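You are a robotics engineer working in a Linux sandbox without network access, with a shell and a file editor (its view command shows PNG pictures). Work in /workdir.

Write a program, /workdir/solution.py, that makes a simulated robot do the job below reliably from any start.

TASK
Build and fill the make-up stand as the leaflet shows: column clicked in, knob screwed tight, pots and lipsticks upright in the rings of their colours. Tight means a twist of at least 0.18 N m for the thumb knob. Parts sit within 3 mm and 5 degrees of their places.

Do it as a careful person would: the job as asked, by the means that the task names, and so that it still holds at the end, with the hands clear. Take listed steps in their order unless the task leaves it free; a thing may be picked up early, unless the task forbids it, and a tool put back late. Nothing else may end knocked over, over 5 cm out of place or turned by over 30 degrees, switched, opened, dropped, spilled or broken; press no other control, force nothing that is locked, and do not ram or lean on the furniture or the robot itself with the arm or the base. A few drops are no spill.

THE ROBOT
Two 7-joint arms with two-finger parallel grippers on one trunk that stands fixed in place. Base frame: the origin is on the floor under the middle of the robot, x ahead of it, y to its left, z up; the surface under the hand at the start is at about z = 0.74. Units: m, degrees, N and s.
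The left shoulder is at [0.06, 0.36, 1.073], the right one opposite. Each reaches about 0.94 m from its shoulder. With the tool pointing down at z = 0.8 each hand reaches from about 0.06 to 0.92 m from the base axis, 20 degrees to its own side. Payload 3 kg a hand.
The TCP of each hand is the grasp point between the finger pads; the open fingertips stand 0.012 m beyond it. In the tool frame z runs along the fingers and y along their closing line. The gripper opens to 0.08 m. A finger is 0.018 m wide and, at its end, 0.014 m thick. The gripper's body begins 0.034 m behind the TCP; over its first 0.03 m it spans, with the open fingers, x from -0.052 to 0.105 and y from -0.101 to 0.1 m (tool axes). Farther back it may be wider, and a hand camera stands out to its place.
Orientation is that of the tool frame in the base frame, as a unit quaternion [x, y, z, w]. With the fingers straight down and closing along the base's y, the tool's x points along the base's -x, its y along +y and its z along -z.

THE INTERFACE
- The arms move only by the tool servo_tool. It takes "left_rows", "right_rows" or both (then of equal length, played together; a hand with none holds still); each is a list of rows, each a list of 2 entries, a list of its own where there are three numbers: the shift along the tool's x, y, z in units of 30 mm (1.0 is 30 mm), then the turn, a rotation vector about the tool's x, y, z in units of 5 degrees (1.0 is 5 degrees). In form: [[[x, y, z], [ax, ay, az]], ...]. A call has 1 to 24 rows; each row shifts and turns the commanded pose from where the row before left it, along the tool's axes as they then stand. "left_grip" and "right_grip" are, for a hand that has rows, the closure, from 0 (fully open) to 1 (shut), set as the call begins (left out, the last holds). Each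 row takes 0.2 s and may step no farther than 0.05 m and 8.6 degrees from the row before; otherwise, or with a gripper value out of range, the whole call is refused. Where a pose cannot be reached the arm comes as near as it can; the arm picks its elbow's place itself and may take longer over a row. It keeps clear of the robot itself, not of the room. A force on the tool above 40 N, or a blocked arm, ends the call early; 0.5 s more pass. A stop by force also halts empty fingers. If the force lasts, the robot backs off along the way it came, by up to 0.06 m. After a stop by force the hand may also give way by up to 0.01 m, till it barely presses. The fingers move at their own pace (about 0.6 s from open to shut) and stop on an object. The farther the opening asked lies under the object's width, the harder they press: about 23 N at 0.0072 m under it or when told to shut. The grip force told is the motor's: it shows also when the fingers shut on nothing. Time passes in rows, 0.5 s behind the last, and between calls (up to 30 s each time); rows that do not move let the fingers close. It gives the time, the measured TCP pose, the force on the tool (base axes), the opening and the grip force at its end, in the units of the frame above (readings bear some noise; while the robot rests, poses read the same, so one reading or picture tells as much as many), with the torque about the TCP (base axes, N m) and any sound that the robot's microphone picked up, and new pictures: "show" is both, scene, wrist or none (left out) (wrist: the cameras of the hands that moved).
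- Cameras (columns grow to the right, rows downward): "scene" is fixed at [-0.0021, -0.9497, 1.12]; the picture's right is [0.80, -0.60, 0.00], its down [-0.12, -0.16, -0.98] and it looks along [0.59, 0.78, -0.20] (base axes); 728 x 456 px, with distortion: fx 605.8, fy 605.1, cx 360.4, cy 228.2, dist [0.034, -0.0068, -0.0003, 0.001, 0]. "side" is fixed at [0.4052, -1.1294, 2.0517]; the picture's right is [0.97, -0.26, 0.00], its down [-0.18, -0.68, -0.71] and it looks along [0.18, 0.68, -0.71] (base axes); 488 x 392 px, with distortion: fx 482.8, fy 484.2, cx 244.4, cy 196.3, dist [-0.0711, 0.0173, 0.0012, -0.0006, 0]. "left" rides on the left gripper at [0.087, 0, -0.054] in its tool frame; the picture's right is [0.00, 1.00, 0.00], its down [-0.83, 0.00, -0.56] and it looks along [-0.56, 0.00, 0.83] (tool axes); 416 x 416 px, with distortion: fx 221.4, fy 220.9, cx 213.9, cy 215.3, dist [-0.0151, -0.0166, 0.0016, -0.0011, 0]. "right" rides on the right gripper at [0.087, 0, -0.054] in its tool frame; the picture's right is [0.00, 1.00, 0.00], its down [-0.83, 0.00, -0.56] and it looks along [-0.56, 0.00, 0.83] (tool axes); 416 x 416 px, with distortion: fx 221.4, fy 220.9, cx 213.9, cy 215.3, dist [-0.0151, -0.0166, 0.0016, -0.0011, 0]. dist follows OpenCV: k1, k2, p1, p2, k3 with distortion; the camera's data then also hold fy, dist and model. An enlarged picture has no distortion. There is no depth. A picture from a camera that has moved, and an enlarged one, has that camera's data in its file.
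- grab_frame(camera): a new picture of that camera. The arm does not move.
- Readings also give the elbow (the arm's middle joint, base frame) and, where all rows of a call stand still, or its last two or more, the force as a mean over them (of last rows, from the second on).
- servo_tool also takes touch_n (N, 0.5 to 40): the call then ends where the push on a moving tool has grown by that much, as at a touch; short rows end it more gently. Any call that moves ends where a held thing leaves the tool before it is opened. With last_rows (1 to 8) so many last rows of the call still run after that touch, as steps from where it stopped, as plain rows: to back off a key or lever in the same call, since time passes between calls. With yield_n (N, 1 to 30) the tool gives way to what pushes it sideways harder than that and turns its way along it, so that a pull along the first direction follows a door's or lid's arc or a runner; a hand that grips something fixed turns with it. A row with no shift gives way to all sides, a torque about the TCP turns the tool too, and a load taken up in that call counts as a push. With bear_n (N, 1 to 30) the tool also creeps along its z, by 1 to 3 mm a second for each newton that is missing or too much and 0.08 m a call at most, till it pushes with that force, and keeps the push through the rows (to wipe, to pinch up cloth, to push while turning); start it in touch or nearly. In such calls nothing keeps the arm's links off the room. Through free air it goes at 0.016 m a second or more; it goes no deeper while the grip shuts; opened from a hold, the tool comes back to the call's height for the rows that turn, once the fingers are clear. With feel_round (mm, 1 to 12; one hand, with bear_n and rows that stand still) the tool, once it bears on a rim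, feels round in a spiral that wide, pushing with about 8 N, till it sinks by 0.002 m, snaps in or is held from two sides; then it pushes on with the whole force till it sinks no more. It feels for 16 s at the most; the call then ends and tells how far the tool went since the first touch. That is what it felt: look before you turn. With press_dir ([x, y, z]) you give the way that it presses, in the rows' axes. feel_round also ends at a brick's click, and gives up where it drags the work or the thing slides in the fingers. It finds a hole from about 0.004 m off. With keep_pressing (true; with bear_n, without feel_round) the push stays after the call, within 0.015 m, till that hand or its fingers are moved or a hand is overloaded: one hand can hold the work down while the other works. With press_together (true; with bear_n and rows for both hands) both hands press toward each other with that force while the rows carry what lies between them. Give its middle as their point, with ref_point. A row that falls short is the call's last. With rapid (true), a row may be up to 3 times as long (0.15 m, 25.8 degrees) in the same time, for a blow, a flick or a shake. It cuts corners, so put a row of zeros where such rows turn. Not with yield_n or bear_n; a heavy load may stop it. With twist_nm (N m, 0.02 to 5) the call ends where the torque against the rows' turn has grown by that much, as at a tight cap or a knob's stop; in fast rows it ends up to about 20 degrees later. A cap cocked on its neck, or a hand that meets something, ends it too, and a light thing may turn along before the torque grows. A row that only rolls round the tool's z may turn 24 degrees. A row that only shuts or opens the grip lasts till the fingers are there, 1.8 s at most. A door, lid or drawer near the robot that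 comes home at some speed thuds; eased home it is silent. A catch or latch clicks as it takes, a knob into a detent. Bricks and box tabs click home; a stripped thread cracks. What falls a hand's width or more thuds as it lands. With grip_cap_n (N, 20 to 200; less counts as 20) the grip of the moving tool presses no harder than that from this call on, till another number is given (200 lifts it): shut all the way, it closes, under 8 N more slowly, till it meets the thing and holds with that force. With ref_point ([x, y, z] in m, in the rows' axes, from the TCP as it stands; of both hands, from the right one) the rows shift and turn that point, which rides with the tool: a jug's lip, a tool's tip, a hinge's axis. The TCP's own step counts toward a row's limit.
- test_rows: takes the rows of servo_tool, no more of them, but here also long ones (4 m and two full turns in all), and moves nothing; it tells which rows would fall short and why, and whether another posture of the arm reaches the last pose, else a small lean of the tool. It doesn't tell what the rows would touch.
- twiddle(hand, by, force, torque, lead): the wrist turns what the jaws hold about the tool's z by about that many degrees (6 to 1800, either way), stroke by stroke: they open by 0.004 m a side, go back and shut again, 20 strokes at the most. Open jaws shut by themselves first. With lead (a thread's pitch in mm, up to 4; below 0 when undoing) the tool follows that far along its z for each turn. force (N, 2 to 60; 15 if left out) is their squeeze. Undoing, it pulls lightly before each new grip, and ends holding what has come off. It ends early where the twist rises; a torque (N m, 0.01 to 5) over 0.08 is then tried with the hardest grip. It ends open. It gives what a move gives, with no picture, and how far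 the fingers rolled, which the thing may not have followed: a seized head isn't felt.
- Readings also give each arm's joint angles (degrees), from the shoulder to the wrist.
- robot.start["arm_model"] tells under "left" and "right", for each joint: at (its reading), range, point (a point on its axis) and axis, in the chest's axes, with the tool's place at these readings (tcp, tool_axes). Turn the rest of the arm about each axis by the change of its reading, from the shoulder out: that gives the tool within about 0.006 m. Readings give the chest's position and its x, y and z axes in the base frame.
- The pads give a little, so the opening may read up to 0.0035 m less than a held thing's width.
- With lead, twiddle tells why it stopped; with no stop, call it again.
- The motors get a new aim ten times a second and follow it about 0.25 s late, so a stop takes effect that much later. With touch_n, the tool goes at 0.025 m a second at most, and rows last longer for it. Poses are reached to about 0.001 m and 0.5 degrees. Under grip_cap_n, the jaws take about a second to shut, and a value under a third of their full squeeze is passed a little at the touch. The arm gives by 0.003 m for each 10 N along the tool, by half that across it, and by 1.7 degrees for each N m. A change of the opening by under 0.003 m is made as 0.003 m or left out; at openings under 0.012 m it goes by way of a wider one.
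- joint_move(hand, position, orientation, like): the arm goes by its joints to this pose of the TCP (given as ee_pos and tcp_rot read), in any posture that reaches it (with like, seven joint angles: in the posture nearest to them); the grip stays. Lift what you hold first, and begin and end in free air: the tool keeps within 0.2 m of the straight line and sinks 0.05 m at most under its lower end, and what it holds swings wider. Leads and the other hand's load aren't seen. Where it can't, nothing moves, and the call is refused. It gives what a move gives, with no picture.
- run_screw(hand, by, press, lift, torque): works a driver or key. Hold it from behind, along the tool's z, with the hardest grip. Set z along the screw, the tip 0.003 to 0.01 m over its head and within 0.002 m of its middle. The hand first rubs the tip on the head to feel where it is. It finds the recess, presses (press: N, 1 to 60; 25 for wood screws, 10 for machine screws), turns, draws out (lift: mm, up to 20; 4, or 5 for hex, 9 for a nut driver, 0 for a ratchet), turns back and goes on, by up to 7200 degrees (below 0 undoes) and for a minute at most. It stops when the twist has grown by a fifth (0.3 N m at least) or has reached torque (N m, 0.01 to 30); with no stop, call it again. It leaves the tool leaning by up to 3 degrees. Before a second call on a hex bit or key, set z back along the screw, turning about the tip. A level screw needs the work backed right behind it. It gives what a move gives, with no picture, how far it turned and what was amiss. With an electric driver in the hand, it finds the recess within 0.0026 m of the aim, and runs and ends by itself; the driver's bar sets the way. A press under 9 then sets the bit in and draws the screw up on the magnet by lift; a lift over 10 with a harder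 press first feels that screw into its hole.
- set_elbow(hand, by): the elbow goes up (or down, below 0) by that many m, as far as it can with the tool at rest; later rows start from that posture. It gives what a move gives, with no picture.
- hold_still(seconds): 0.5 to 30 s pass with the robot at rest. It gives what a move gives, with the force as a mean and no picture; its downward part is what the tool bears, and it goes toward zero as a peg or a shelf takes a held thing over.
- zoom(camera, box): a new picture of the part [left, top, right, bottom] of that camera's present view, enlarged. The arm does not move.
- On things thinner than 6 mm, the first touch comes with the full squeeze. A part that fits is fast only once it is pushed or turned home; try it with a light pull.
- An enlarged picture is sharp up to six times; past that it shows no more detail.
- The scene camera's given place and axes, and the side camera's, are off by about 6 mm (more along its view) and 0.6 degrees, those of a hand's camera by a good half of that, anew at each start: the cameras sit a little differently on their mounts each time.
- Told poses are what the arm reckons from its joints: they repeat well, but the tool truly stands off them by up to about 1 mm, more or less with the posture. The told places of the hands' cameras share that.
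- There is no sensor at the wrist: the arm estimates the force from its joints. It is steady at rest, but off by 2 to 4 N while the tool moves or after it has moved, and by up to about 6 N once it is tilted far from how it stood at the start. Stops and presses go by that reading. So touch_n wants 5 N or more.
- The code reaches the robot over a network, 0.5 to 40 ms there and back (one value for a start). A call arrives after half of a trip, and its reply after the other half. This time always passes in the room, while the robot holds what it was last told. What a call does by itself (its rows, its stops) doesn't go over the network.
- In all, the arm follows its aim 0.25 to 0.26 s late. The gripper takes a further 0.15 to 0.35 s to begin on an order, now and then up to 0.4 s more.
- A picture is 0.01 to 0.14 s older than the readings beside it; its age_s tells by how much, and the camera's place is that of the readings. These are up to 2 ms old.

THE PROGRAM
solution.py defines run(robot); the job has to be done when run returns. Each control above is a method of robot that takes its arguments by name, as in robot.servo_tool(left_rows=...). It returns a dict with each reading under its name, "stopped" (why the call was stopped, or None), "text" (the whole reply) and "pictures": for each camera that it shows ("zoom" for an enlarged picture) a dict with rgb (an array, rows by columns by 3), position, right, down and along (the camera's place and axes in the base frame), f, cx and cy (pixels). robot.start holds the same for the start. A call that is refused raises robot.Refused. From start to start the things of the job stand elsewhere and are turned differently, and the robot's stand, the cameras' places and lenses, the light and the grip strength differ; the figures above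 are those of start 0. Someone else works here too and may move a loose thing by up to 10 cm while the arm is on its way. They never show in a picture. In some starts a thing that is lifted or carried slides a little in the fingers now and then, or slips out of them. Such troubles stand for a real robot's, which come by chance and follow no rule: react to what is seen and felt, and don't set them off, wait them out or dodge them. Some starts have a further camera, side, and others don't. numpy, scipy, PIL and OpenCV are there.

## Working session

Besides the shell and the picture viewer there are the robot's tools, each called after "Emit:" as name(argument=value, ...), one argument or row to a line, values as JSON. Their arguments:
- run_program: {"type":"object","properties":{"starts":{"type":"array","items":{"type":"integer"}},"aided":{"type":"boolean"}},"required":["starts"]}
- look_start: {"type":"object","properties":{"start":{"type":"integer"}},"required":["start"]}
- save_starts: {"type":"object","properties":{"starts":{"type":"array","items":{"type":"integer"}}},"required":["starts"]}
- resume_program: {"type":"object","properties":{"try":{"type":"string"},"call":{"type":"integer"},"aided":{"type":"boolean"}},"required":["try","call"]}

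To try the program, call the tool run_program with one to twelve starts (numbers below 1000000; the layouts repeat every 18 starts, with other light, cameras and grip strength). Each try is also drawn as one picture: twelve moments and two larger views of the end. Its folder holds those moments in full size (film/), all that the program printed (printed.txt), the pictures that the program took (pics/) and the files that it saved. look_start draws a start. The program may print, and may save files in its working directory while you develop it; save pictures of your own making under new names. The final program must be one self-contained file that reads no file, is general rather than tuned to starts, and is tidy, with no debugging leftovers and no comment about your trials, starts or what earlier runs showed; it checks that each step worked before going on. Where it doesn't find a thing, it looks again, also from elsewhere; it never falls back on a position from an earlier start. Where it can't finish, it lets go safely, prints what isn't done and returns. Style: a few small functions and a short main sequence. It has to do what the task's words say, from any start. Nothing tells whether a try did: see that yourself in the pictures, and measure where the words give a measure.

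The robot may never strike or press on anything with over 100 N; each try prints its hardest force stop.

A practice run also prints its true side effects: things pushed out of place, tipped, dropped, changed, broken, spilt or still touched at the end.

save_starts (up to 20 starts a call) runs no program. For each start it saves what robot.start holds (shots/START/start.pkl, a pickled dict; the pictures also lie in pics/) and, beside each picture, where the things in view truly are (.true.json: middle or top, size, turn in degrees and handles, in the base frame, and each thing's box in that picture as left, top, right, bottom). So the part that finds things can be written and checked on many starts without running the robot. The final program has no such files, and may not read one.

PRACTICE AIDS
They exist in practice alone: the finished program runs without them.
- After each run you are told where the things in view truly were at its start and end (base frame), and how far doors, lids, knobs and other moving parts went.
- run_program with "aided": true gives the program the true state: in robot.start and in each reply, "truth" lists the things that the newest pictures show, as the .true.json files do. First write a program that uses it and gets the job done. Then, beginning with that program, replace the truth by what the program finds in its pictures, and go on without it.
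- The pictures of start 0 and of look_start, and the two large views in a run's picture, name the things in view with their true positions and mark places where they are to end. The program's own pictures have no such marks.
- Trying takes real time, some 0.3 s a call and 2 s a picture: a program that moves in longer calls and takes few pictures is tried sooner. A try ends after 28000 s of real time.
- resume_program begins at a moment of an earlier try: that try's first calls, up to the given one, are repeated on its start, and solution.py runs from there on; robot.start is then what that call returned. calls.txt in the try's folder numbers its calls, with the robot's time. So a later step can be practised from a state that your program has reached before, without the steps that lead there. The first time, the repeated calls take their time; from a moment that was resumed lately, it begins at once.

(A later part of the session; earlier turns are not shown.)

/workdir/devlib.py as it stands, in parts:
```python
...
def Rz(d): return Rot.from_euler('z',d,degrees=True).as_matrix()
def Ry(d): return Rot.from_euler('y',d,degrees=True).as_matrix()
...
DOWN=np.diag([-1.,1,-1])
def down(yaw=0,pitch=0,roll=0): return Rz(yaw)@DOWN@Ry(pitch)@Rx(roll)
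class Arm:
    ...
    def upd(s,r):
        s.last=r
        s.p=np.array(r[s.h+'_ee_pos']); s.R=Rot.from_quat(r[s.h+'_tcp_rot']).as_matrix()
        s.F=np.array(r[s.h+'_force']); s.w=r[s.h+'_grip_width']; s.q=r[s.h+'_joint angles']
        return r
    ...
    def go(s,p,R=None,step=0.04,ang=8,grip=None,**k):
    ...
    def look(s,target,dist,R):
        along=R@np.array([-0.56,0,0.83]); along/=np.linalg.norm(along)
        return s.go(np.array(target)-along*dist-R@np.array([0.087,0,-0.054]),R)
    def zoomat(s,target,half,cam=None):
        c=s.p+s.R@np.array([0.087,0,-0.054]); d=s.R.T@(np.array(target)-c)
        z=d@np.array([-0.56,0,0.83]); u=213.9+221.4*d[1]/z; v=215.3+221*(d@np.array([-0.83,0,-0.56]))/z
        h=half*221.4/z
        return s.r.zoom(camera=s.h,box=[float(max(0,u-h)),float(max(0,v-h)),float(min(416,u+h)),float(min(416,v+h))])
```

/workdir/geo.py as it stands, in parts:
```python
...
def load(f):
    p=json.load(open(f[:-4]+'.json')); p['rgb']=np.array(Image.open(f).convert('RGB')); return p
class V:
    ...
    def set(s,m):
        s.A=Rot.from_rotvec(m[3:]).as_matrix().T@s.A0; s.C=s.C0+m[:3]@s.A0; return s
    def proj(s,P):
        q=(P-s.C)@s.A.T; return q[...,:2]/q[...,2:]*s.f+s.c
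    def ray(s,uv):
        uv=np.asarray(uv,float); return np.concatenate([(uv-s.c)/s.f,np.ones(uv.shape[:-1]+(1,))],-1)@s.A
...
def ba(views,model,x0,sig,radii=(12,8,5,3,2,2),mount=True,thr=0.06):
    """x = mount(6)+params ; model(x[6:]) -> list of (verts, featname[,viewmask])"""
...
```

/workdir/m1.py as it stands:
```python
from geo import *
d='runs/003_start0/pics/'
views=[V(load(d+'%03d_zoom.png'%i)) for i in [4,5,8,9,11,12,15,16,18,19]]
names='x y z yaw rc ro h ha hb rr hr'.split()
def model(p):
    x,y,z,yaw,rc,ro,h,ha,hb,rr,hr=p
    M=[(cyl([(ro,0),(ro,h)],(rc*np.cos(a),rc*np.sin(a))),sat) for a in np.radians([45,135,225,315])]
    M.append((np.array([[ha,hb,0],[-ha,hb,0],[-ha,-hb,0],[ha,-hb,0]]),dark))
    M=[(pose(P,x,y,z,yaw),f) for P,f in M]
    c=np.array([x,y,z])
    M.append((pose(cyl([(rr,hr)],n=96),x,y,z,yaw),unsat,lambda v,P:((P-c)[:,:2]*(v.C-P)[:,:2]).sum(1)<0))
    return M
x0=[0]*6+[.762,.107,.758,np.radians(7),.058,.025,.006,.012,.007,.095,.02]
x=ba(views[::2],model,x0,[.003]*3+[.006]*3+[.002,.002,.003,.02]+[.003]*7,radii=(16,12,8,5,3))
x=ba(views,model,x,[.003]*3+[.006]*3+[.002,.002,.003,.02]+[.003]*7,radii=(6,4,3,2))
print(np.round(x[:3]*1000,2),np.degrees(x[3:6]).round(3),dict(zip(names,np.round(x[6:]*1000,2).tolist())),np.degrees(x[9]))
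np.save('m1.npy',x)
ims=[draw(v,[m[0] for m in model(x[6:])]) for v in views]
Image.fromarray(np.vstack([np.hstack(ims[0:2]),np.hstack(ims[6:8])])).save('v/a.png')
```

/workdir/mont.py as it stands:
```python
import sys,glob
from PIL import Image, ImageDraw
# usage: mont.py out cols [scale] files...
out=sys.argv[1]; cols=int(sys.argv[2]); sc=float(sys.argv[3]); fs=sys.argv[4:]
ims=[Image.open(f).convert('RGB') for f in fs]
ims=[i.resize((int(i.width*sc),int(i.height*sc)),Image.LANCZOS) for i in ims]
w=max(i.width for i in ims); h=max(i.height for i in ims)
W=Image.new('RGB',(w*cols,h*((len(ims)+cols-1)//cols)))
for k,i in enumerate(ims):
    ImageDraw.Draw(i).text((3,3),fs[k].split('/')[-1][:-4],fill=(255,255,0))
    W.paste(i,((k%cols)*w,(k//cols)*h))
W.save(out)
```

View /workdir/v/a.png

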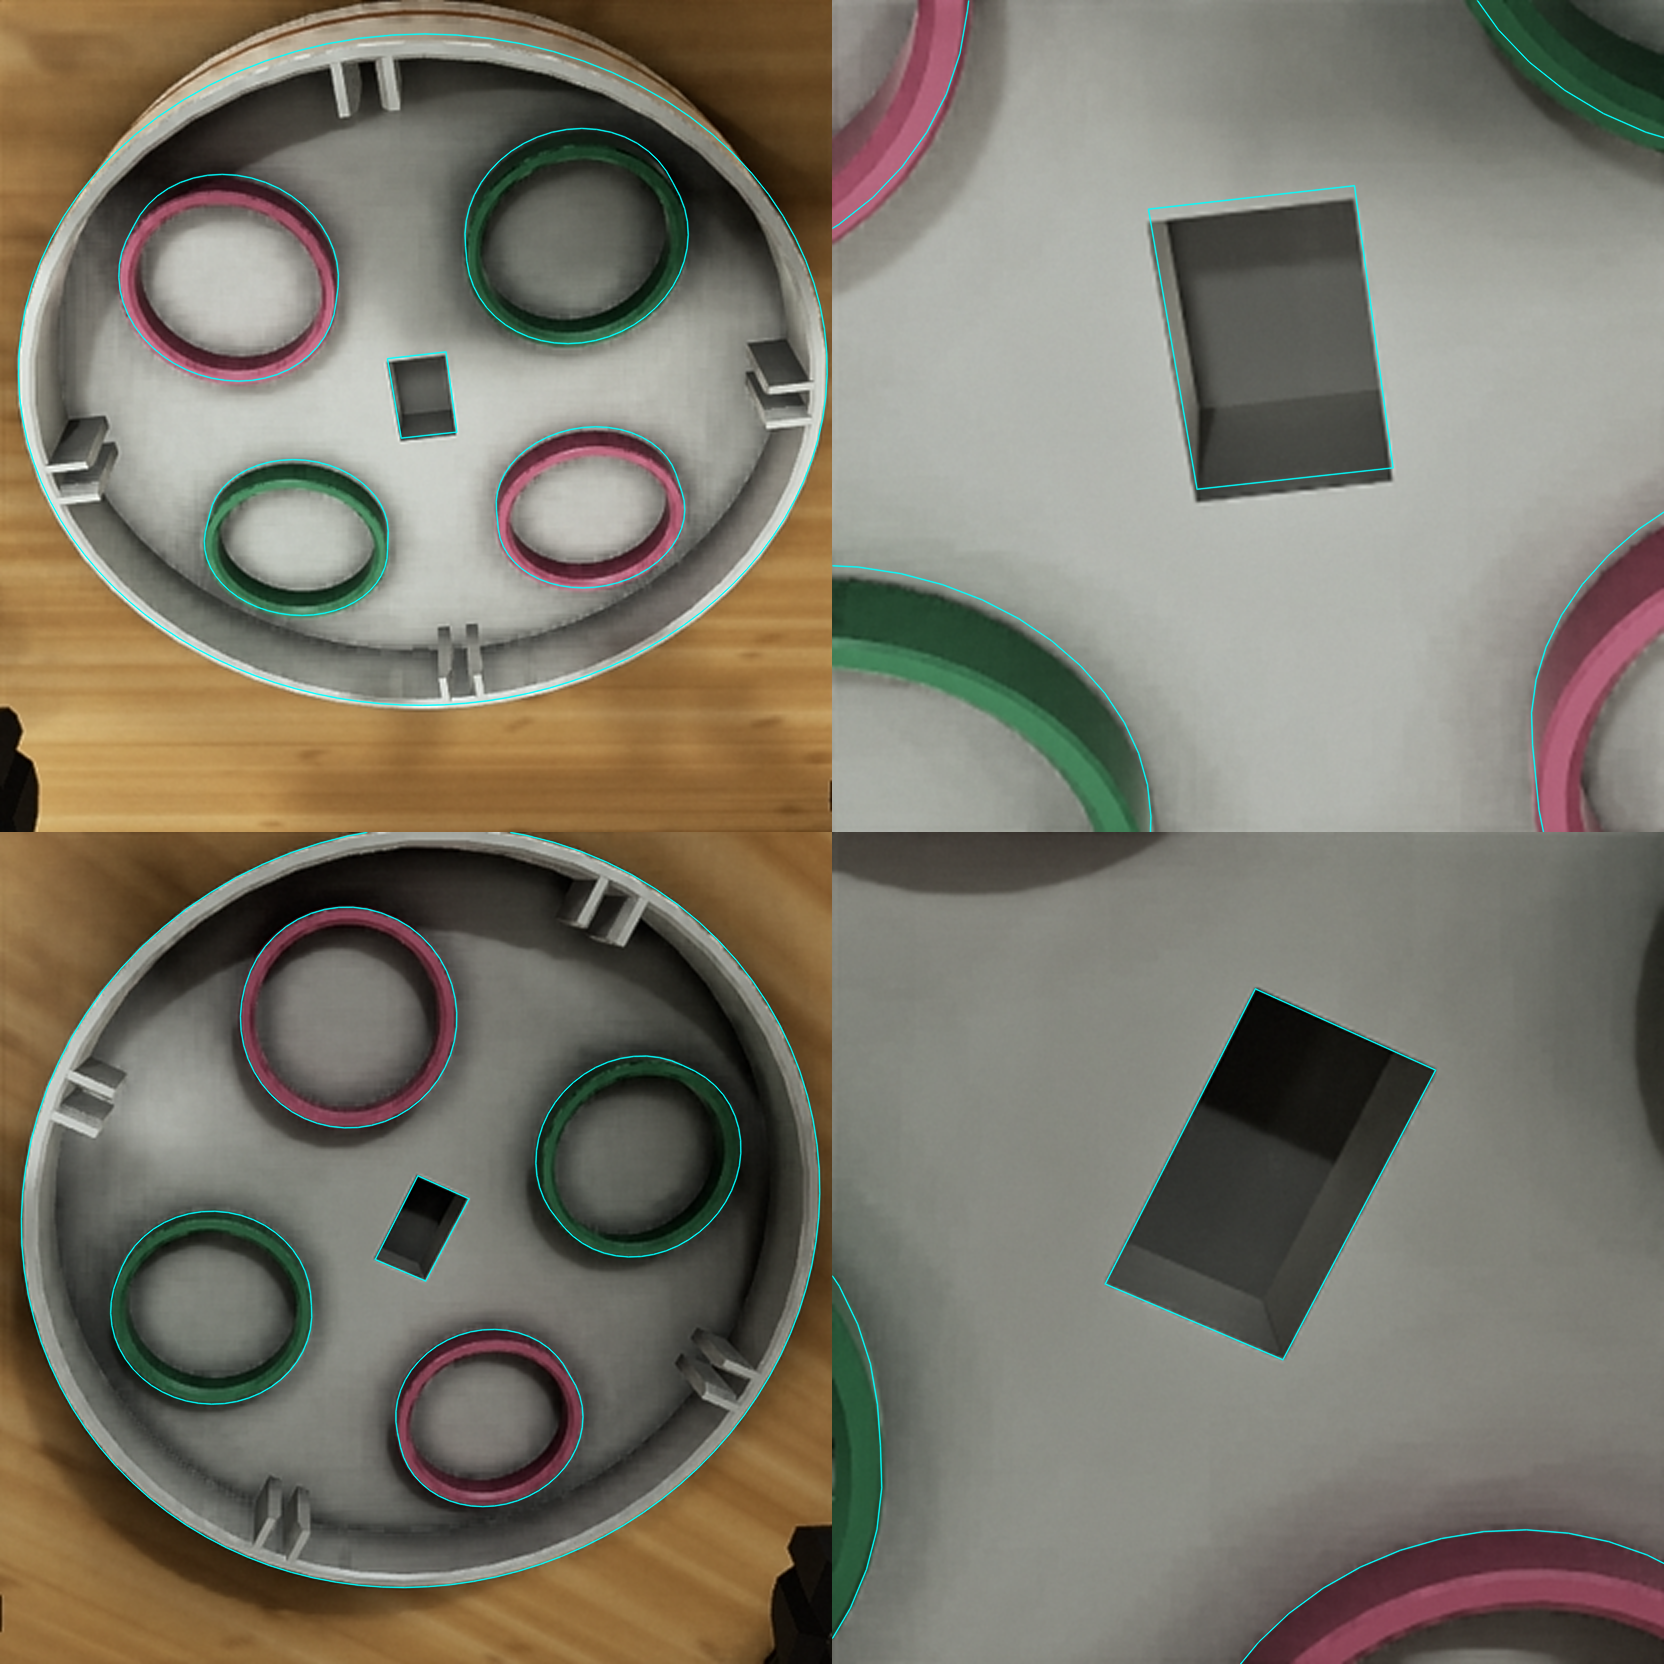

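```bash
cd /workdir; cat > m2.py <<'EOF'
from geo import *
exec(open('m1.py').read().split('x0=')[0])
x=np.load('m1.npy'); x[6:10]=[.762,.107,.759,np.radians(7)]
for k in range(5):
    sig=[.01]*3+[.03]*3+[0,0,0,0,0]+[.002]*6
    x[10]=.057
    y=ba(views[2*k:2*k+1],model,x,sig[:11]+[0]*6,radii=(12,8,5,3))
    y=ba(views[2*k:2*k+2],model,y,sig,radii=(4,3,2,2))
    print(np.round(y[:3]*1000,2),np.degrees(y[3:6]).round(3),np.round(y[10:]*1000,2))
    v=views[2*k].set(y[:6]); v0=V(v.p); c=np.array([.762,.107,.759]); print('  centre in cam true-told',((c-v.C)@v.A.T-(c-v0.C)@v0.A.T).round(5)*1000)
EOF
python3 m2.py
```

```text
n 525 med abs 0.24862275049120236
n 802 med abs 0.21444153370292912
[-1.65  2.69 -2.09] [-0.208 -0.105  0.513] [57.   25.    7.77 12.36  7.41 95.67 19.25]
  centre in cam true-told [ 2.12 -3.68  2.08]
n 524 med abs 0.2896998587030595
n 802 med abs 0.20028889463822735
[-1.17  3.54 -1.39] [-0.265  0.034  0.43 ] [57.   24.98  7.98 12.36  7.34 95.55 19.39]
  centre in cam true-told [ 0.96 -4.81  1.36]
n 528 med abs 0.30989833150117946
n 751 med abs 0.17065199055731745
[-1.35  1.67 -2.72] [-0.442 -0.302  0.609] [57.   24.88  7.99 12.38  7.39 95.59 19.48]
  centre in cam true-told [ 2.75 -3.77  2.69]
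n 635 med abs 0.27215928088793256
n 871 med abs 0.22115835430713787
[-3.1   2.38 -1.55] [-0.35   0.117  0.577] [57.   25.11  7.47 12.29  7.36 95.28 18.86]
  centre in cam true-told [ 2.54 -4.13  1.56]
n 531 med abs 0.2923600839536894
n 817 med abs 0.2512046872082365
[-0.35  2.75 -2.33] [-0.411 -0.033  0.425] [57.   25.03  7.91 12.39  7.36 95.62 19.39]
  centre in cam true-told [ 0.46 -4.71  2.3 ]
```

```bash
cd /workdir; cat > m2.py <<'EOF'
from geo import *
exec(open('m1.py').read().split('x0=')[0])
x=np.r_[np.array([-1.5,2.6,-2])/1000,np.radians([-.33,-.05,.5]),.762,.107,.7585,np.radians(7),.057,.025,.008,.0124,.0074,.0955,.0195]
for zs in (0,.003):
  x=ba(views,model,x,[.003]*3+[.006]*3+[.002,.002,zs,.02]+[0]+[.003]*6,radii=(6,4,3,2))
  print(np.round(x[:3]*1000,2),np.degrees(x[3:6]).round(3),dict(zip(names,np.round(x[6:]*1000,2).tolist())),np.degrees(x[9]))
  for k in range(5):
    y=ba(views[2*k:2*k+2],model,x,[0]*6+[.01,.01,.01,.1]+[0]*7,radii=(4,3,2))
    print('   ',np.round((y-x)[6:9]*1000,2),np.degrees(y[9]-x[9]).round(2))
  if zs==0: np.save('m1.npy',x)
EOF
python3 m2.py | grep -v '^n '
```

```text
[-2.08  2.17 -1.86] [-0.302  0.136  0.113] {'x': 761.04, 'y': 107.78, 'z': 758.5, 'yaw': 129.92, 'rc': 57.0, 'ro': 25.04, 'h': 7.78, 'ha': 12.35, 'hb': 7.37, 'rr': 95.48, 'hr': 19.27} 7.444022547515273
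    [ 0.73 -0.08  0.72] 0.03
    [-0.13  0.19  0.44] -0.07
    [-0.12 -0.01  0.06] 0.22
    [ 0.02  0.02 -0.11] 0.01
    [ 0.   -0.02 -0.31] -0.09
[-2.93  2.4  -2.28] [-0.318  0.333 -0.286] {'x': 761.08, 'y': 107.8, 'z': 759.04, 'yaw': 137.71, 'rc': 57.0, 'ro': 25.04, 'h': 7.79, 'ha': 12.35, 'hb': 7.37, 'rr': 95.47, 'hr': 19.26} 7.890075186432905
    [ 0.68 -0.06  0.74] 0.03
    [-0.13  0.17  0.4 ] -0.05
    [-0.2  -0.03  0.08] 0.24
    [ 0.02  0.02 -0.07] 0.0
    [ 0.   -0.03 -0.3 ] -0.08
```

```bash
cd /workdir; cat >> geo.py <<'EOF'
def tri(vs,uvs):
    A=np.zeros((3,3));b=np.zeros(3)
    for v,uv in zip(vs,uvs):
        d=v.ray(uv); d/=np.linalg.norm(d); M=np.eye(3)-np.outer(d,d); A+=M; b+=M@v.C
    p=np.linalg.solve(A,b); return p,[np.round(v.proj(p)-uv,1) for v,uv in zip(vs,uvs)]
def prism(poly,zs): return np.concatenate([np.c_[np.array(poly,float),np.full(len(poly),z)] for z in zs])
def octa(a,b,c): return [(a-c,b),(a,b-c),(a,c-b),(a-c,-b),(c-a,-b),(-a,c-b),(-a,b-c),(c-a,b)]
def rect(a,b): return [(a,b),(a,-b),(-a,-b),(-a,b)]
EOF
cat > m3.py <<'EOF'
from geo import *
d='runs/003_start0/pics/'; m=np.r_[np.array([-1.5,2.6,-2])/1000,np.radians([-.33,-.05,.45])]
vs=[V(load(d+'%03d_zoom.png'%i),m) for i in [29,31,33,36,38]]
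uv=[((660-431)/1.038,(1613-1294)/1.038),((1064-862)/1.038,(1619-1294)/1.038),((1545-1294)/1.038,(1626-1294)/1.038),(256/1.038,(2046-1725)/1.038),((657-431)/1.038,(2117-1725)/1.038)]
print(tri(vs,uv))
uv=[((657-431)/1.038,(1540-1294)/1.038),((1064-862)/1.038,(1547-1294)/1.038),((1540-1294)/1.038,(1553-1294)/1.038),(249/1.038,(1976-1725)/1.038),((656-431)/1.038,(2022-1725)/1.038)]
p,_=tri(vs,uv);print(p,_)
print(tri(vs[1:4],[((923-862)/1.038,(1338-1294)/1.038),((1654-1294)/1.038,(1322-1294)/1.038),(350/1.038,(1744-1725)/1.038)]))
EOF
python3 m3.py
```

```text
(array([0.8640023 , 0.3473696 , 0.88353927]), [array([0.4, 0.3]), array([-0.3, -1. ]), array([-0.6, -1.3]), array([-0.3,  0.7]), array([0.2, 0.9])])
[0.86336592 0.34727724 0.8513604 ] [array([0.8, 1. ]), array([-0.8, -1. ]), array([ 0.2, -1. ]), array([-0.5,  1.1]), array([-0.6,  0. ])]
(array([0.7923374 , 0.34150958, 0.77762818]), [array([0.5, 0.5]), array([ 0.9, -1.2]), array([-0.3,  0.8])])
```

```bash
cd /workdir; cat > solution.py <<'EOF'
import sys; sys.path.insert(0,'/workdir')
from devlib import *
def run(robot):
    L=Arm(robot,'left'); Rr=Arm(robot,'right')
    # fingers
    for g in (0,0.5,1):
        r=L.go(L.p,grip=g)
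        for sgn in (-1,1):
            L.zoomat(L.p+L.R@np.array([0,sgn*(L.w/2+0.006),0.0]),0.02)
        robot.zoom(camera='left',box=[0,0,416,416])
    L.go(L.p,grip=0)
    print('controller')
    tgt=np.array([0.65,0.25,0.95]); R=down(30)
    for k in range(4): L.go(tgt,R)
    for k in range(3):
        L.upd(robot.servo_tool(left_rows=[[[0,0,0],[0,0,0]]])); print(L.p,L.q)
    for k in range(5):
        L.upd(robot.servo_tool(left_rows=[[[0.01,0,0],[0,0,0.02]]])); print(L.p,L.q)
    print(L.last['text'])
    print(robot.test_rows(left_rows=[[[-10,0,0],[0,0,0]],[[0,0,0],[0,0,30]]]))
    # side views of the hand from the other hand
    L.go([0.6,0.15,1.0],down(0))
    Rr.go([0.6,-0.2,1.05],Rz(90)@DOWN@Ry(-56)); Rr.zoomat(L.p+[0,0,0.05],0.13)
    L.go([0.6,0.15,1.0],down(90)); Rr.zoomat(L.p+[0,0,0.05],0.13)
    Rr.go([0.5,-0.4,1.05],down(0))
    K=np.array([0.792,0.3415,0.765])
    for yaw,pitch in [(0,0),(-60,-10),(60,-10)]:
        L.look(K,0.24,down(yaw,pitch)); L.zoomat(K,0.03)
    K=np.array([0.698,0.326,0.78])
    for yaw,pitch in [(0,0),(-80,-10),(70,-10)]:
        L.look(K,0.26,down(yaw,pitch)); L.zoomat(K,0.07)
    C=np.array([0.8635,0.3473,0.85])
    for yaw,pitch in [(0,-15),(-60,-20),(60,-20),(30,0)]:
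        L.look(C,0.17,down(yaw,pitch)); L.zoomat(C,0.04)
EOF
```

```text
(no output)
```

Emit:
run_program(
  starts=[0],
)

```text
start 0: the program ran to its end; ended at 54 s after 52 calls; force stops 0; side effects: none; picture: runs/005_start0/film.png
truly, at the start (base frame, m): stand base middle [0.762, 0.107, 0.759], turned -173.0 degrees; pink balm pot middle [0.772, -0.184, 0.765], turned -20.0 degrees; green balm pot middle [0.861, -0.066, 0.758], turned 52.0 degrees; pink balm pot middle [0.928, -0.285, 0.758], turned -140.0 degrees; green balm pot middle [0.759, -0.305, 0.765], turned 122.0 degrees; bamboo divider middle [0.681, 0.499, 0.782], turned 5.0 degrees; bamboo divider middle [0.687, 0.442, 0.782], turned 5.0 degrees; bamboo divider middle [0.692, 0.384, 0.782], turned 5.0 degrees; bamboo divider middle [0.698, 0.326, 0.782], turned 5.0 degrees; upper deck middle [0.82, 0.473, 0.762], turned -85.0 degrees; red-cased lipstick middle [0.713, -0.176, 0.783], turned -159.0 degrees; purple-cased lipstick middle [0.582, -0.174, 0.776], turned -23.0 degrees; orange-cased lipstick middle [0.772, -0.122, 0.783], turned 71.0 degrees; red-cased lipstick middle [0.585, -0.225, 0.776], turned -112.0 degrees; purple-cased lipstick middle [0.574, -0.135, 0.776], turned -162.0 degrees; orange-cased lipstick middle [0.824, -0.237, 0.783], turned -19.0 degrees
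truly, at the end (base frame, m): stand base middle [0.762, 0.107, 0.759], turned -173.0 degrees; pink balm pot middle [0.772, -0.184, 0.765], turned -20.0 degrees; green balm pot middle [0.861, -0.066, 0.758], turned 52.0 degrees; pink balm pot middle [0.928, -0.285, 0.758], turned -140.0 degrees; green balm pot middle [0.759, -0.305, 0.765], turned 122.0 degrees; bamboo divider middle [0.681, 0.499, 0.782], turned 5.0 degrees; bamboo divider middle [0.687, 0.442, 0.782], turned 5.0 degrees; bamboo divider middle [0.692, 0.384, 0.782], turned 5.0 degrees; bamboo divider middle [0.698, 0.326, 0.782], turned 5.0 degrees; upper deck middle [0.82, 0.473, 0.762], turned -85.0 degrees; red-cased lipstick middle [0.713, -0.176, 0.783], turned -159.0 degrees; purple-cased lipstick middle [0.582, -0.174, 0.776], turned -23.0 degrees; orange-cased lipstick middle [0.772, -0.122, 0.783], turned 71.0 degrees; red-cased lipstick middle [0.585, -0.225, 0.776], turned -112.0 degrees; purple-cased lipstick middle [0.574, -0.135, 0.776], turned -162.0 degrees; orange-cased lipstick middle [0.824, -0.237, 0.783], turned -19.0 degrees
, -1.4, 0.0]
right_wrist_torque: [0.01, -0.04, 0.02]
right_grip_width: 0.08
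right_grip_force: 0.0
right_joint angles: [9.0, 5.1, 5.9, 125.3, -0.7, 49.6, 15.4]
right_elbow: [0.167, -0.334, 1.38]
left joints allow a turn about the tool's z of: [260.0, -80.0]
chest position: [-0.0002, 0.0002, 1.073]
chest axes: [[1.0, 0.0, 0.0], [0.0, 1.0, 0.0], [0.0, 0.0, 1.0]]
{'stopped': None, 'text': 'left hand would fall short: row 1, 2 (row 1: the arm is stretched; short by 0.055 m and 0.0 degrees; no clear posture reaches the last pose from here)', 'left hand would fall short': 'row 1, 2 (row 1: the arm is stretched; short by 0.055 m and 0.0 degrees; no clear posture reaches the last pose from here)', 'pictures': {}}
left t 15.8 err [-0.5  0.  -0.2] [ 0.23 -0.11 -0.23] F [1.1 1.3 0.2] w 0.08 q [12.0, 9.7, 9.7, 117.2, -2.2, 53.2, 22.7] None
right t 19.2 err [-0.1  0.1  0.5] [ 0.03 -0.01  0.36] F [-1.2 -1.9 -1.8] w 0.08 q [1.0, 5.9, 0.8, 122.5, 62.9, 68.6, -122.7] None
left t 22.1 err [-0.4 -0.4 -0.2] [0.16 0.16 0.16] F [-0.3  0.3 -0.9] w 0.08 q [18.4, 9.7, 3.0, 117.0, -0.8, 53.4, 112.1] None
right t 25.2 err [-0.6  0.3 -0.2] [ 0.    0.11 -0.69] F [-0.5 -0.1 -0.5] w 0.08 q [-18.2, -17.3, 12.6, 140.2, 4.4, 56.8, -7.9] None
left t 28.3 err [-0.3  0.5 -1. ] [-0.23  0.23  0.  ] F [-0.5  0.7 -0.7] w 0.08 q [-4.9, 34.1, 7.5, 94.3, -5.0, 52.0, 4.4] None
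left t 30.5 err [ 0.1 -1.   0.9] [-0.04 -0.46 -0.26] F [ 0.3 -0.2  0.4] w 0.08 q [-24.0, 37.0, 22.0, 95.8, -5.2, 45.0, -63.3] None
left t 34.3 err [0.6 0.4 0.1] [0.19 0.14 0.57] F [ 1.   0.6 -0.9] w 0.08 q [18.1, 36.5, -11.6, 93.7, -3.5, 47.0, 71.8] None
left t 36.4 err [-0.1  0.3 -0.2] [ 0.   -0.11 -0.34] F [ 1.3  0.1 -1. ] w 0.08 q [2.4, 14.7, 1.0, 119.7, -0.4, 45.5, 3.2] None
left t 39.2 err [ 0.3  0.3 -0.7] [-0.13  0.37 -0.1 ] F [0.2 0.  0.5] w 0.08 q [-18.3, 23.2, 12.5, 109.9, 7.1, 47.4, -91.6] None
left t 43.5 err [0.9 0.1 0.9] [-0.19 -0.38  0.44] F [-0.4 -0.5 -0.3] w 0.08 q [27.6, 22.0, -16.0, 112.3, -5.6, 44.9, 87.2] None
left t 46.7 err [ 0.1 -1.3 -0.3] [ 0.01  0.18 -0.11] F [ 0.2  1.1 -0.7] w 0.08 q [-0.5, 41.5, 2.0, 82.5, -2.3, 41.2, 2.3] None
left t 49.0 err [0.1 0.4 0.5] [ 0.28 -0.09  0.25] F [ 0.7 -0.1  0.6] w 0.08 q [-20.3, 50.1, 23.3, 70.8, 0.3, 53.0, -66.2] None
left t 52.5 err [-0.1 -0.7 -0.5] [0.08 0.1  0.07] F [ 1.5 -0.2 -2. ] w 0.08 q [21.1, 50.7, -21.8, 69.2, -2.3, 54.6, 69.2] None
left t 54.2 err [-0.3  0.7  0.2] [-0.33 -0.09 -0.45] F [-0.1  0.3  0.1] w 0.08 q [4.0, 60.6, -6.6, 43.5, 6.3, 76.0, 28.7] None
```

```bash
cd /workdir; head -30 runs/005_start0/printed.txt; ls runs/005_start0/pics/*zoom.png | sed 's/.*\///' | tr '\n' ' '; python3 mont.py v/a.png 5 1 $(ls runs/005_start0/pics/*zoom.png | grep -v -e 004 -e 008)
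```

```text
left t 1.2 err [-0.1  0.2  0. ] [0. 0. 0.] F [ 0.3 -0.1 -0.1] w 0.08 q [0.1, -0.7, -0.3, 131.8, 0.0, 48.9, -0.3] None
left t 2.4 err [0.  0.  0.1] [0. 0. 0.] F [ 0.2 -0.2 -0.2] w 0.04 q [0.1, -0.7, -0.3, 131.8, 0.0, 48.9, -0.3] None
left t 3.6 err [ 0.   0.  -0.1] [0. 0. 0.] F [ 0.2 -0.1 -0.1] w 0.0 q [0.1, -0.7, -0.3, 131.8, 0.0, 48.9, -0.3] None
left t 5.2 err [0. 0. 0.] [0. 0. 0.] F [ 0.2 -0.2 -0.1] w 0.08 q [0.1, -0.7, -0.3, 131.8, 0.0, 48.9, -0.3] None
controller
left t 6.6 err [-0.1 -0.8 -0.5] [0.02 0.36 0.02] F [0.5 0.  0.5] w 0.08 q [8.1, 17.0, 2.6, 114.7, -0.9, 48.6, 41.2] None
left t 7.3 err [0.3 1.  0.7] [ 0.04 -0.58  0.16] F [ 0.7  1.1 -0.8] w 0.08 q [8.1, 16.6, 2.5, 115.3, -1.1, 47.5, 41.4] None
left t 8.0 err [-0.3  0.  -0.1] [-0.14  0.08 -0.34] F [-0.3  0.  -0.3] w 0.08 q [8.0, 16.9, 2.7, 114.9, -0.8, 48.3, 40.8] None
left t 8.8 err [-0.4 -0.1 -0.2] [-0.06  0.22  0.16] F [ 0.2 -0.1  0.2] w 0.08 q [8.1, 16.9, 2.6, 114.9, -0.8, 48.3, 41.3] None
[0.6497 0.25   0.9498] [8.1, 16.9, 2.6, 114.9, -0.8, 48.3, 41.2]
[0.6497 0.25   0.9498] [8.1, 16.9, 2.6, 114.9, -0.8, 48.3, 41.2]
[0.6497 0.25   0.9498] [8.1, 16.9, 2.6, 114.9, -0.8, 48.3, 41.2]
[0.6497 0.25   0.9498] [8.1, 16.9, 2.6, 114.9, -0.8, 48.3, 41.2]
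[0.6497 0.25   0.9498] [8.1, 16.9, 2.6, 114.9, -0.8, 48.3, 41.2]
[0.6491 0.2491 0.9496] [8.1, 16.9, 2.6, 115.0, -0.8, 48.3, 41.4]
[0.6491 0.2491 0.9497] [8.1, 16.9, 2.7, 115.0, -0.9, 48.3, 40.9]
[0.6491 0.2491 0.9497] [8.1, 16.9, 2.7, 115.0, -0.8, 48.3, 40.9]
time: 14.5
left_ee_pos: [0.6491, 0.2491, 0.9497]
left_tcp_rot: [-0.256, 0.967, 0.0, -0.002]
left_force: [0.0, -0.1, -0.8]
left_wrist_torque: [0.06, -0.04, 0.11]
left_grip_width: 0.08
left_grip_force: 0.0
left_joint angles: [8.1, 16.9, 2.7, 115.0, -0.8, 48.3, 40.9]
left_elbow: [0.2281, 0.3322, 1.3509]
right_ee_pos: [0.5857, -0.2204, 0.9876]
right_tcp_rot: [0.0, 1.0, 0.0, 0.0]
right_force: [-1.0, -1.4, 0.0]
right_wrist_torque: [0.01, -0.04, 0.02]
002_zoom.png 003_zoom.png 004_zoom.png 006_zoom.png 007_zoom.png 008_zoom.png 010_zoom.png 011_zoom.png 012_zoom.png 032_zoom.png 035_zoom.png 039_zoom.png 041_zoom.png 044_zoom.png 046_zoom.png 048_zoom.png 051_zoom.png 053_zoom.png 056_zoom.png 058_zoom.png 061_zoom.png 
```

View /workdir/v/a.png

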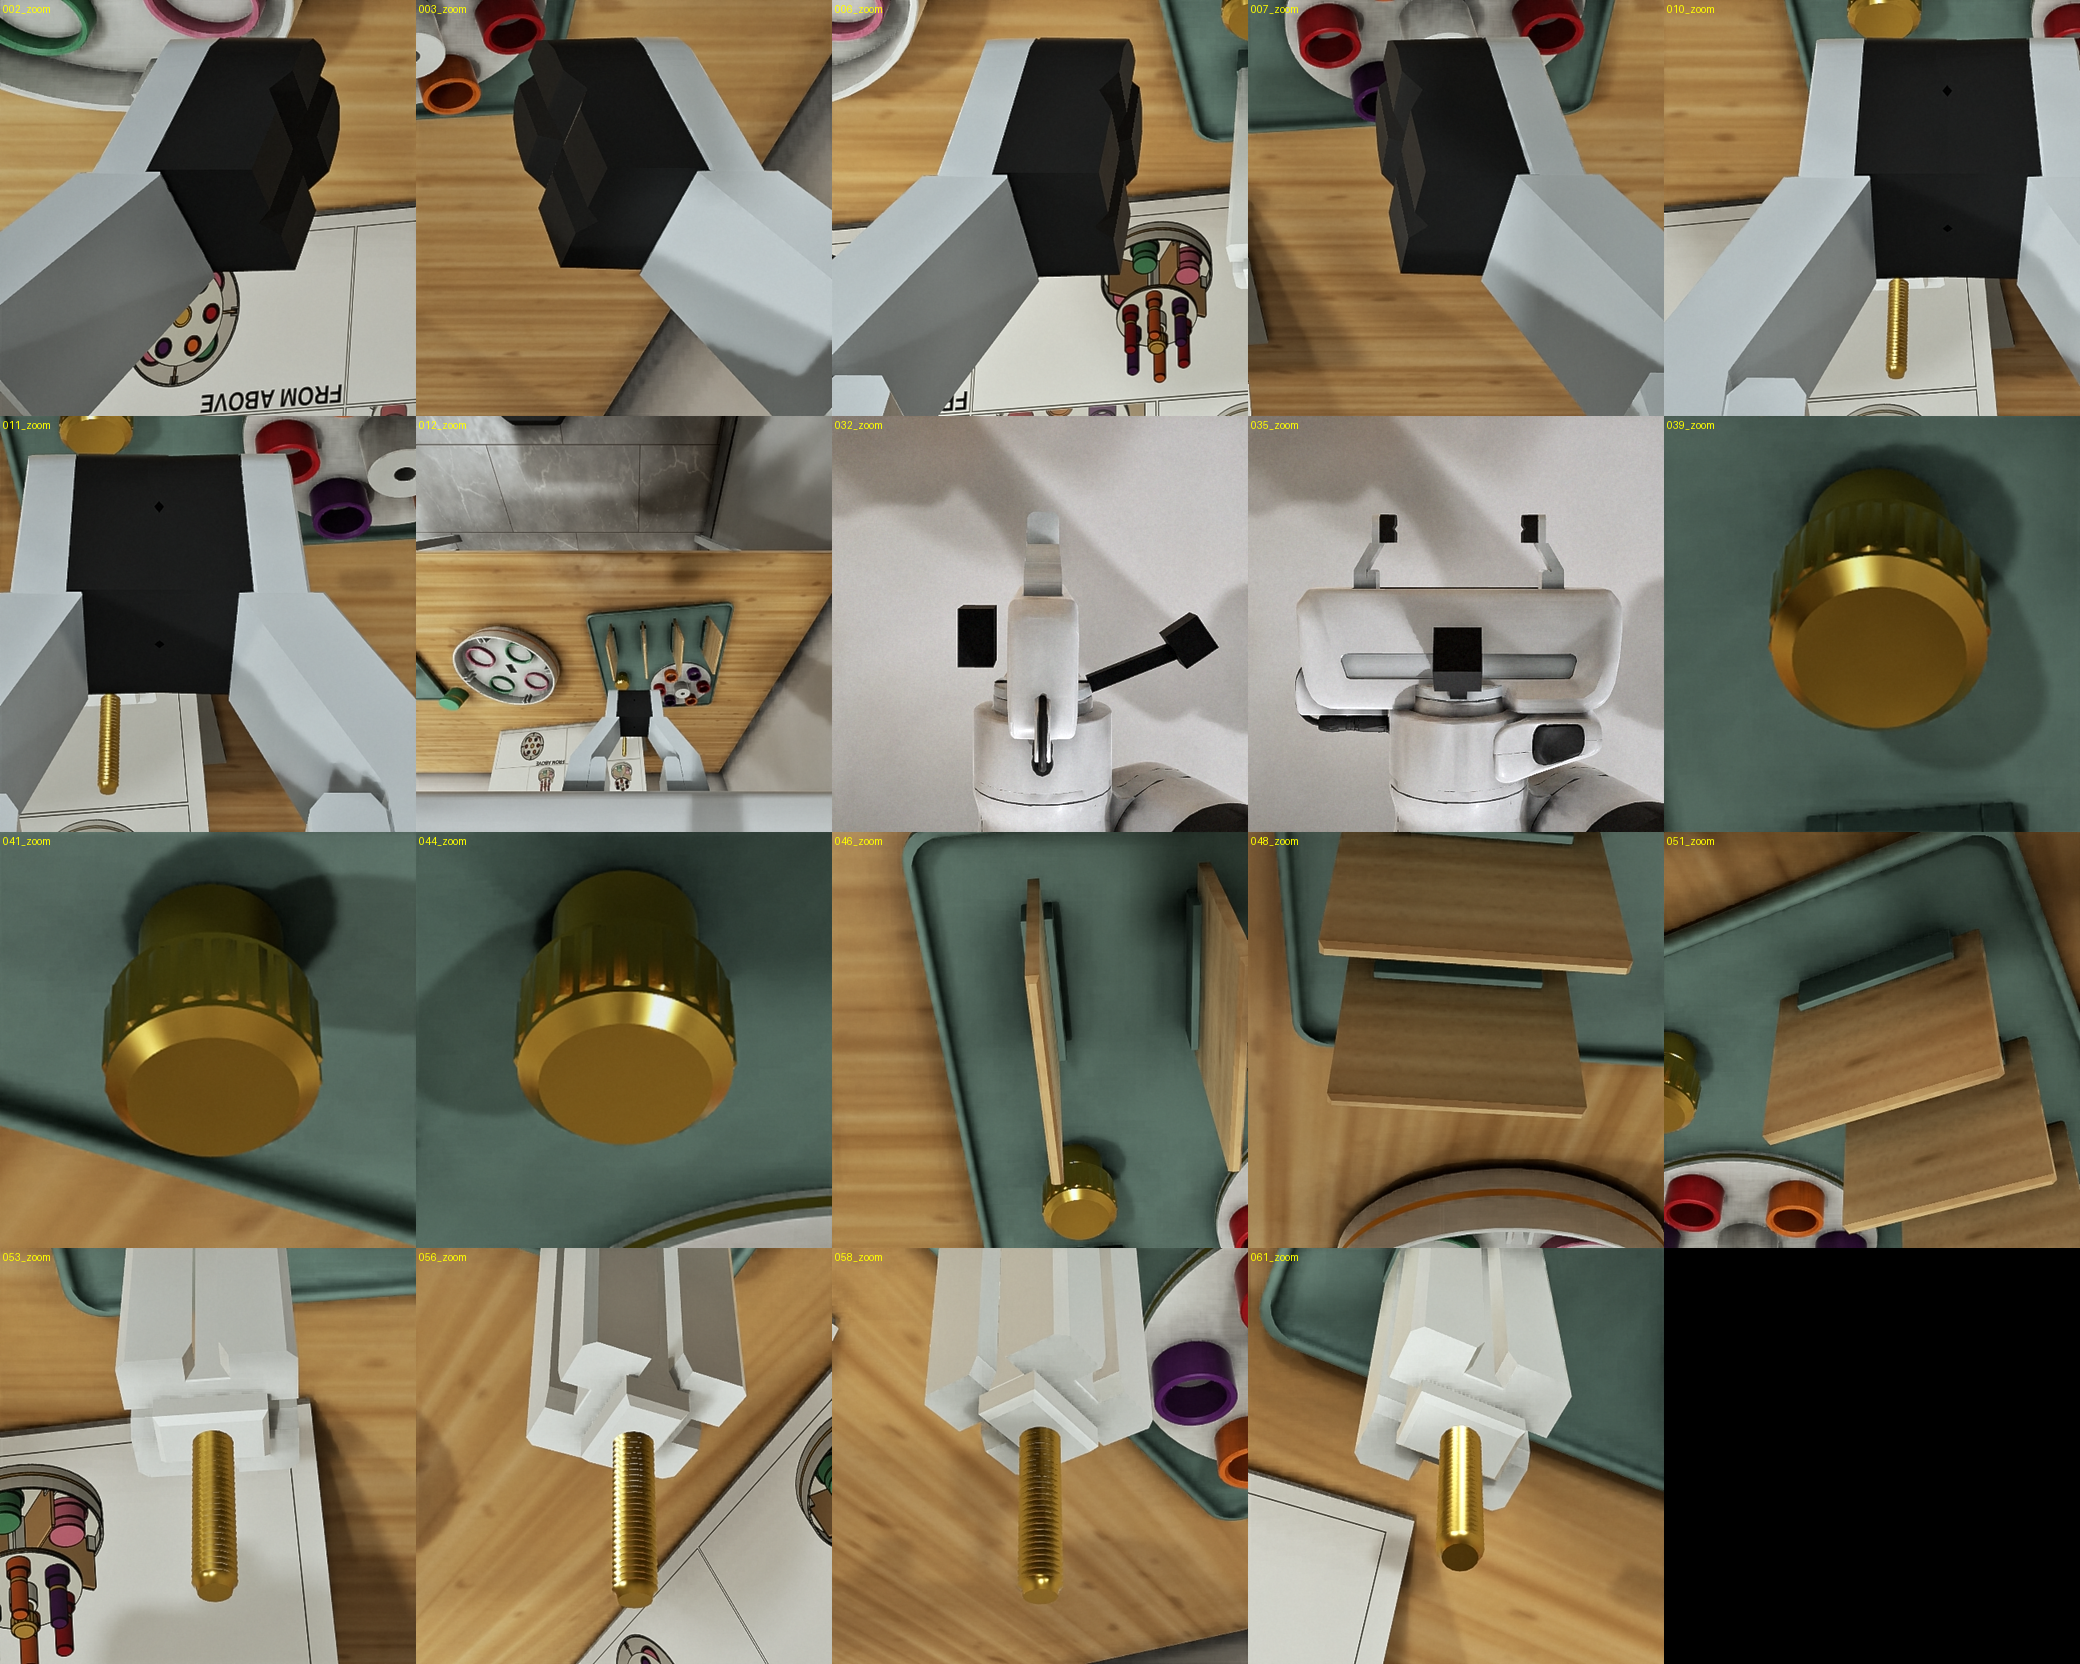

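```bash
cd /workdir; cat > m4.py <<'EOF'
from geo import *
d='runs/005_start0/pics/'; m=np.r_[np.array([-1.5,2.6,-2])/1000,np.radians([-.33,-.05,.45])]
def toolview(f,m):
    p=load(f); p=dict(p); 
    al=np.array([-0.56,0,0.83]); 
    return p
import pickle
s=pickle.load(open('shots/0/start.pkl','rb'))
# nominal camera in tool frame, from all starts
Ms=[];Cs=[]
for i in list(range(18))+[18,19,26,1001]:
    s=pickle.load(open(f'shots/{i}/start.pkl','rb'))
    for h in('left','right'):
        p=s['pictures'][h]; A=np.array([p['right'],p['down'],p['along']]); R=Rot.from_quat(s[h+'_tcp_rot']).as_matrix()
        Ms.append(A@R); Cs.append(R.T@(p['position']-np.array(s[h+'_ee_pos'])))
print(np.mean(Ms,0).round(4),np.mean(Cs,0).round(5),np.std(Cs,0).round(5))
A=np.mean(Ms,0); C=np.mean(Cs,0)
def tv(i):
    p=load(d+'%03d_zoom.png'%i); p['right'],p['down'],p['along']=A; p['position']=C; return V(p,m)
vs=[tv(i) for i in (2,3,6,7,10,11)]
for v in vs: print(v.f,v.c)
def mir(uvl,uvr,w=.08):
    # intersect the rays of two mirrored points
    a,b=vs[0].ray(uvl),vs[1].ray(uvr); C=vs[0].C
    M=np.array([[a[0],-b[0]],[a[2],-b[2]],[a[1],b[1]]]); t=np.linalg.lstsq(M,[0,0,-2*C[1]],rcond=None)[0]
    return np.round((C+a*t[0])*1000,2),np.round((C+b*t[1])*1000,2)
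for l,r in [((192,39),(220,38)),((147,171),(293,170)),((160,172),(281,171)),((214,270),(226,269)),((295,269),(145,267))]: print(mir(l,r))
# hand side view
for i,plane in ((32,[0.6,0.15,1.0]),(35,[0.6,0.15,1.0])):
    v=V(load(d+'%03d_zoom.png'%i))
    def hit(u,w,y=0.15):
        r=v.ray([u,w]); P=v.C+r*(y-v.C[1])/r[1]; return np.round((P-plane)[[0,2]]*1000,1)
    if i==32: print('tip',hit(195,97),hit(227,97),'box',hit(126,189),hit(165,251),'cam',hit(328,208),hit(386,231),hit(360,197),hit(356,252),'body',hit(176,181,.06),hit(247,181,.06),'stalk',hit(258,275),'flange',hit(143,290),hit(279,290))
    else: print('tip',hit(131,99),hit(149,99),hit(124,99),'root',hit(106,160),hit(133,160),'body',hit(50,190),hit(374,190),hit(210,173),'cam',hit(186,212,.15-.087),hit(233,212,.15-.087),'link7',hit(352,340),hit(352,300))
EOF
python3 m4.py
```

```text
[[ 0.000e+00  1.000e+00 -1.000e-04]
 [-8.270e-01 -0.000e+00 -5.622e-01]
 [-5.622e-01  1.000e-04  8.270e-01]] [ 8.668e-02  9.000e-05 -5.338e-02] [0.00096 0.00084 0.00045]
932.2 [ 675.1 -218.4]
922.8 [-257.1 -215.5]
949.8 [ 475.  -222.7]
945.9 [ -59.9 -221.8]
956.9 [ 269.5 -224.3]
955.9 [ 145.3 -224.1]
(array([ 242.08,  101.69, -188.86]), array([ 242.52, -102.6 , -187.62]))
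(array([-23.53, -70.09,  14.41]), array([-24.24,  69.67,  13.71]))
(array([-21.05, -66.82,  12.65]), array([-21.72,  66.45,  11.97]))
(array([-48.3 , -68.66,  14.66]), array([-48.98,  68.19,  13.85]))
(array([-63.43, -63.26,  22.76]), array([-63.91,  62.98,  22.08]))
tip [  9.2 -17.2] [-10.8 -17.2] box [52.4 40.5] [28.  79.4] cam [-74.3  52.3] [-110.8   66.8] [-94.4  45.4] [-91.9  80. ] body [17.2 30. ] [-18.3  30. ] stalk [-30.4  94.4] flange [ 41.8 103.8] [-43.6 103.9]
tip [ 49.8 -16.3] [ 38.5 -16.3] [ 54.1 -16.3] root [65.5 22. ] [48.5 22. ] body [100.6  40.8] [-102.8   40.9] [ 0.2 30.1] cam [12.6 45.6] [-11.1  45.6] link7 [-89.1 135.3] [-89.  110.1]
```

```bash
cd /workdir; cat > m4.py <<'EOF'
from geo import *
import pickle
d='runs/005_start0/pics/'; m=np.r_[np.array([-1.5,2.6,-2])/1000,np.radians([-.33,-.05,.45])]
for i in [0,1,2,3,18]:
    s=pickle.load(open(f'shots/{i}/start.pkl','rb'))
    for h in('left','right'):
        p=s['pictures'][h]; A=np.array([p['right'],p['down'],p['along']]); R=np.array(s['arm_model'][h]['tool_axes']); R=np.array(s['chest axes']).T@R.T
        print(i,h,(A@R).round(4)[[0,2]].ravel(),(R.T@(p['position']-np.array(s[h+'_ee_pos']))*1000).round(1),s[h+'_tcp_rot'])
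        if i==0 and h=='left': A0=A@R; C0=R.T@(p['position']-np.array(s[h+'_ee_pos']))
def tv(i,dy):
    p=load(d+'%03d_zoom.png'%i); p['right'],p['down'],p['along']=A0; p['position']=C0-[0,dy,0]; return V(p,m)
l0,l1,l2=tv(2,-.04),tv(6,-.02),tv(10,0); r0,r1,r2=tv(3,.04),tv(7,.02),tv(11,0)
for uv in [[(192,39),(202,39),(200,39)],[(147,171),(162,173),(191,174)],[(160,172),(175,174),(205,175)],[(214,270),(206,275),(212,278)]]:
    p,e=tri([l0,l1,l2],uv); print((p*1000).round(2),e)
for uv in [[(220,38),(238,39),(240,38)],[(293,170),(280,173),(252,175)],[(281,171),(268,174),(238,176)],[(226,269),(236,275),(229,278)]]:
    p,e=tri([r0,r1,r2],uv); print((p*1000).round(2),e)
EOF
python3 m4.py
```

```text
0 left [ 1.000e-03  1.000e+00 -6.000e-04 -5.618e-01  1.000e-03  8.274e-01] [ 87.4   0.3 -53.1] [0.0, 1.0, 0.0, 0.0]
0 right [ 8.000e-04  1.000e+00 -5.000e-04 -5.621e-01  9.000e-04  8.271e-01] [ 85.7   0.3 -53.5] [0.0, 1.0, 0.0, 0.0]
1 left [-1.200e-03  1.000e+00 -6.000e-04 -5.613e-01 -2.000e-04  8.276e-01] [ 88.3  -0.2 -52.9] [0.001, 1.0, 0.0, 0.0]
1 right [-1.400e-03  1.000e+00 -4.000e-04 -5.614e-01 -5.000e-04  8.276e-01] [ 85.5   0.8 -53.8] [0.001, 1.0, 0.0, 0.0]
2 left [-9.000e-04  1.000e+00  1.000e-04 -5.619e-01 -6.000e-04  8.273e-01] [ 86.9   1.3 -53. ] [0.0, 1.0, 0.0, 0.001]
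2 right [-6.000e-04  1.000e+00  0.000e+00 -5.619e-01 -3.000e-04  8.272e-01] [ 85.5  -1.  -53.7] [0.001, 1.0, 0.0, 0.0]
3 left [-4.000e-04  1.000e+00  1.900e-03 -5.626e-01 -1.800e-03  8.267e-01] [ 86.4  -1.2 -53.1] [0.0, 1.0, 0.0, 0.0]
3 right [-1.000e-04  1.000e+00  2.100e-03 -5.628e-01 -1.800e-03  8.266e-01] [ 88.    0.6 -53.9] [0.001, 1.0, 0.0, 0.0]
18 left [-1.300e-03  1.000e+00 -4.000e-04 -5.626e-01 -4.000e-04  8.268e-01] [ 86.2  -1.2 -53. ] [0.001, 1.0, 0.0, 0.0]
18 right [-1.000e-03  1.000e+00 -1.000e-04 -5.624e-01 -6.000e-04  8.268e-01] [ 87.8   0.6 -53.6] [0.0, 1.0, 0.0, 0.0]
[15.29 -7.62  3.86] [array([2.6, 1.1]), array([-5. ,  0.1]), array([ 2.5, -1.1])]
[11.55 -8.28 -7.66] [array([-2.1,  0.9]), array([3.2, 0.2]), array([-1.4, -1.1])]
[11.58 -7.09 -7.79] [array([-2.3,  0.9]), array([3.6, 0.2]), array([-1.6, -1.1])]
[-5.16 -7.17 -7.72] [array([-2.4,  1.8]), array([3.5, 0.3]), array([-1.6, -2.2])]
[10.42  8.33  7.53] [array([ 2.3, -1.3]), array([-4.4, -0.8]), array([2. , 2.1])]
[11.08  7.96 -7.87] [array([ 1.7, -1.8]), array([-3.5,  0.2]), array([1.6, 1.7])]
[11.29  6.74 -8.1 ] [array([ 2.1, -1.9]), array([-4.2,  0.2]), array([2. , 1.8])]
[-5.38  6.74 -8.08] [array([ 2.3, -1.4]), array([-4.6, -0. ]), array([2.2, 1.5])]
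```

```bash
cd /workdir; cat >> m4.py <<'EOF'
print()
for vs,uv in [([l0,l1,l2],[(147,171),(162,173),(191,174)]),([r0,r1,r2],[(293,170),(280,173),(252,175)])]:
    for a,b in((0,1),(1,2),(0,2)): print(a,b,(tri([vs[a],vs[b]],[uv[a],uv[b]])[0]*1000).round(2))
    print([((np.array(u)-v.c)/v.f).round(4) for u,v in zip(uv,vs)])
im=np.array(Image.open(d+'004_zoom.png')); print(load(d+'004_zoom.png')['f'],load(d+'004_zoom.png')['cx'],load(d+'004_zoom.png')['cy'])
ims=[np.array(Image.open(d+f)) [250:380,60:370] for f in ('000_left.png','004_zoom.png')]
Image.fromarray(cv2.resize(np.vstack(ims),None,fx=4,fy=4,interpolation=cv2.INTER_CUBIC)).save('v/a.png')
EOF
python3 m4.py | tail -10
```

```text
0 1 [ 9.84 -9.2  -6.5 ]
1 2 [13.04 -8.02 -8.67]
0 2 [11.47 -8.16 -7.62]
[array([-0.5665,  0.4177]), array([-0.3295,  0.4166]), array([-0.082 ,  0.4162])]
0 1 [ 9.15  9.   -6.72]
1 2 [12.75  7.63 -8.86]
0 2 [10.99  7.83 -7.82]
[array([0.5961, 0.4178]), array([0.3593, 0.4174]), array([0.1116, 0.4175])]
188.0 215.6 222.2
```

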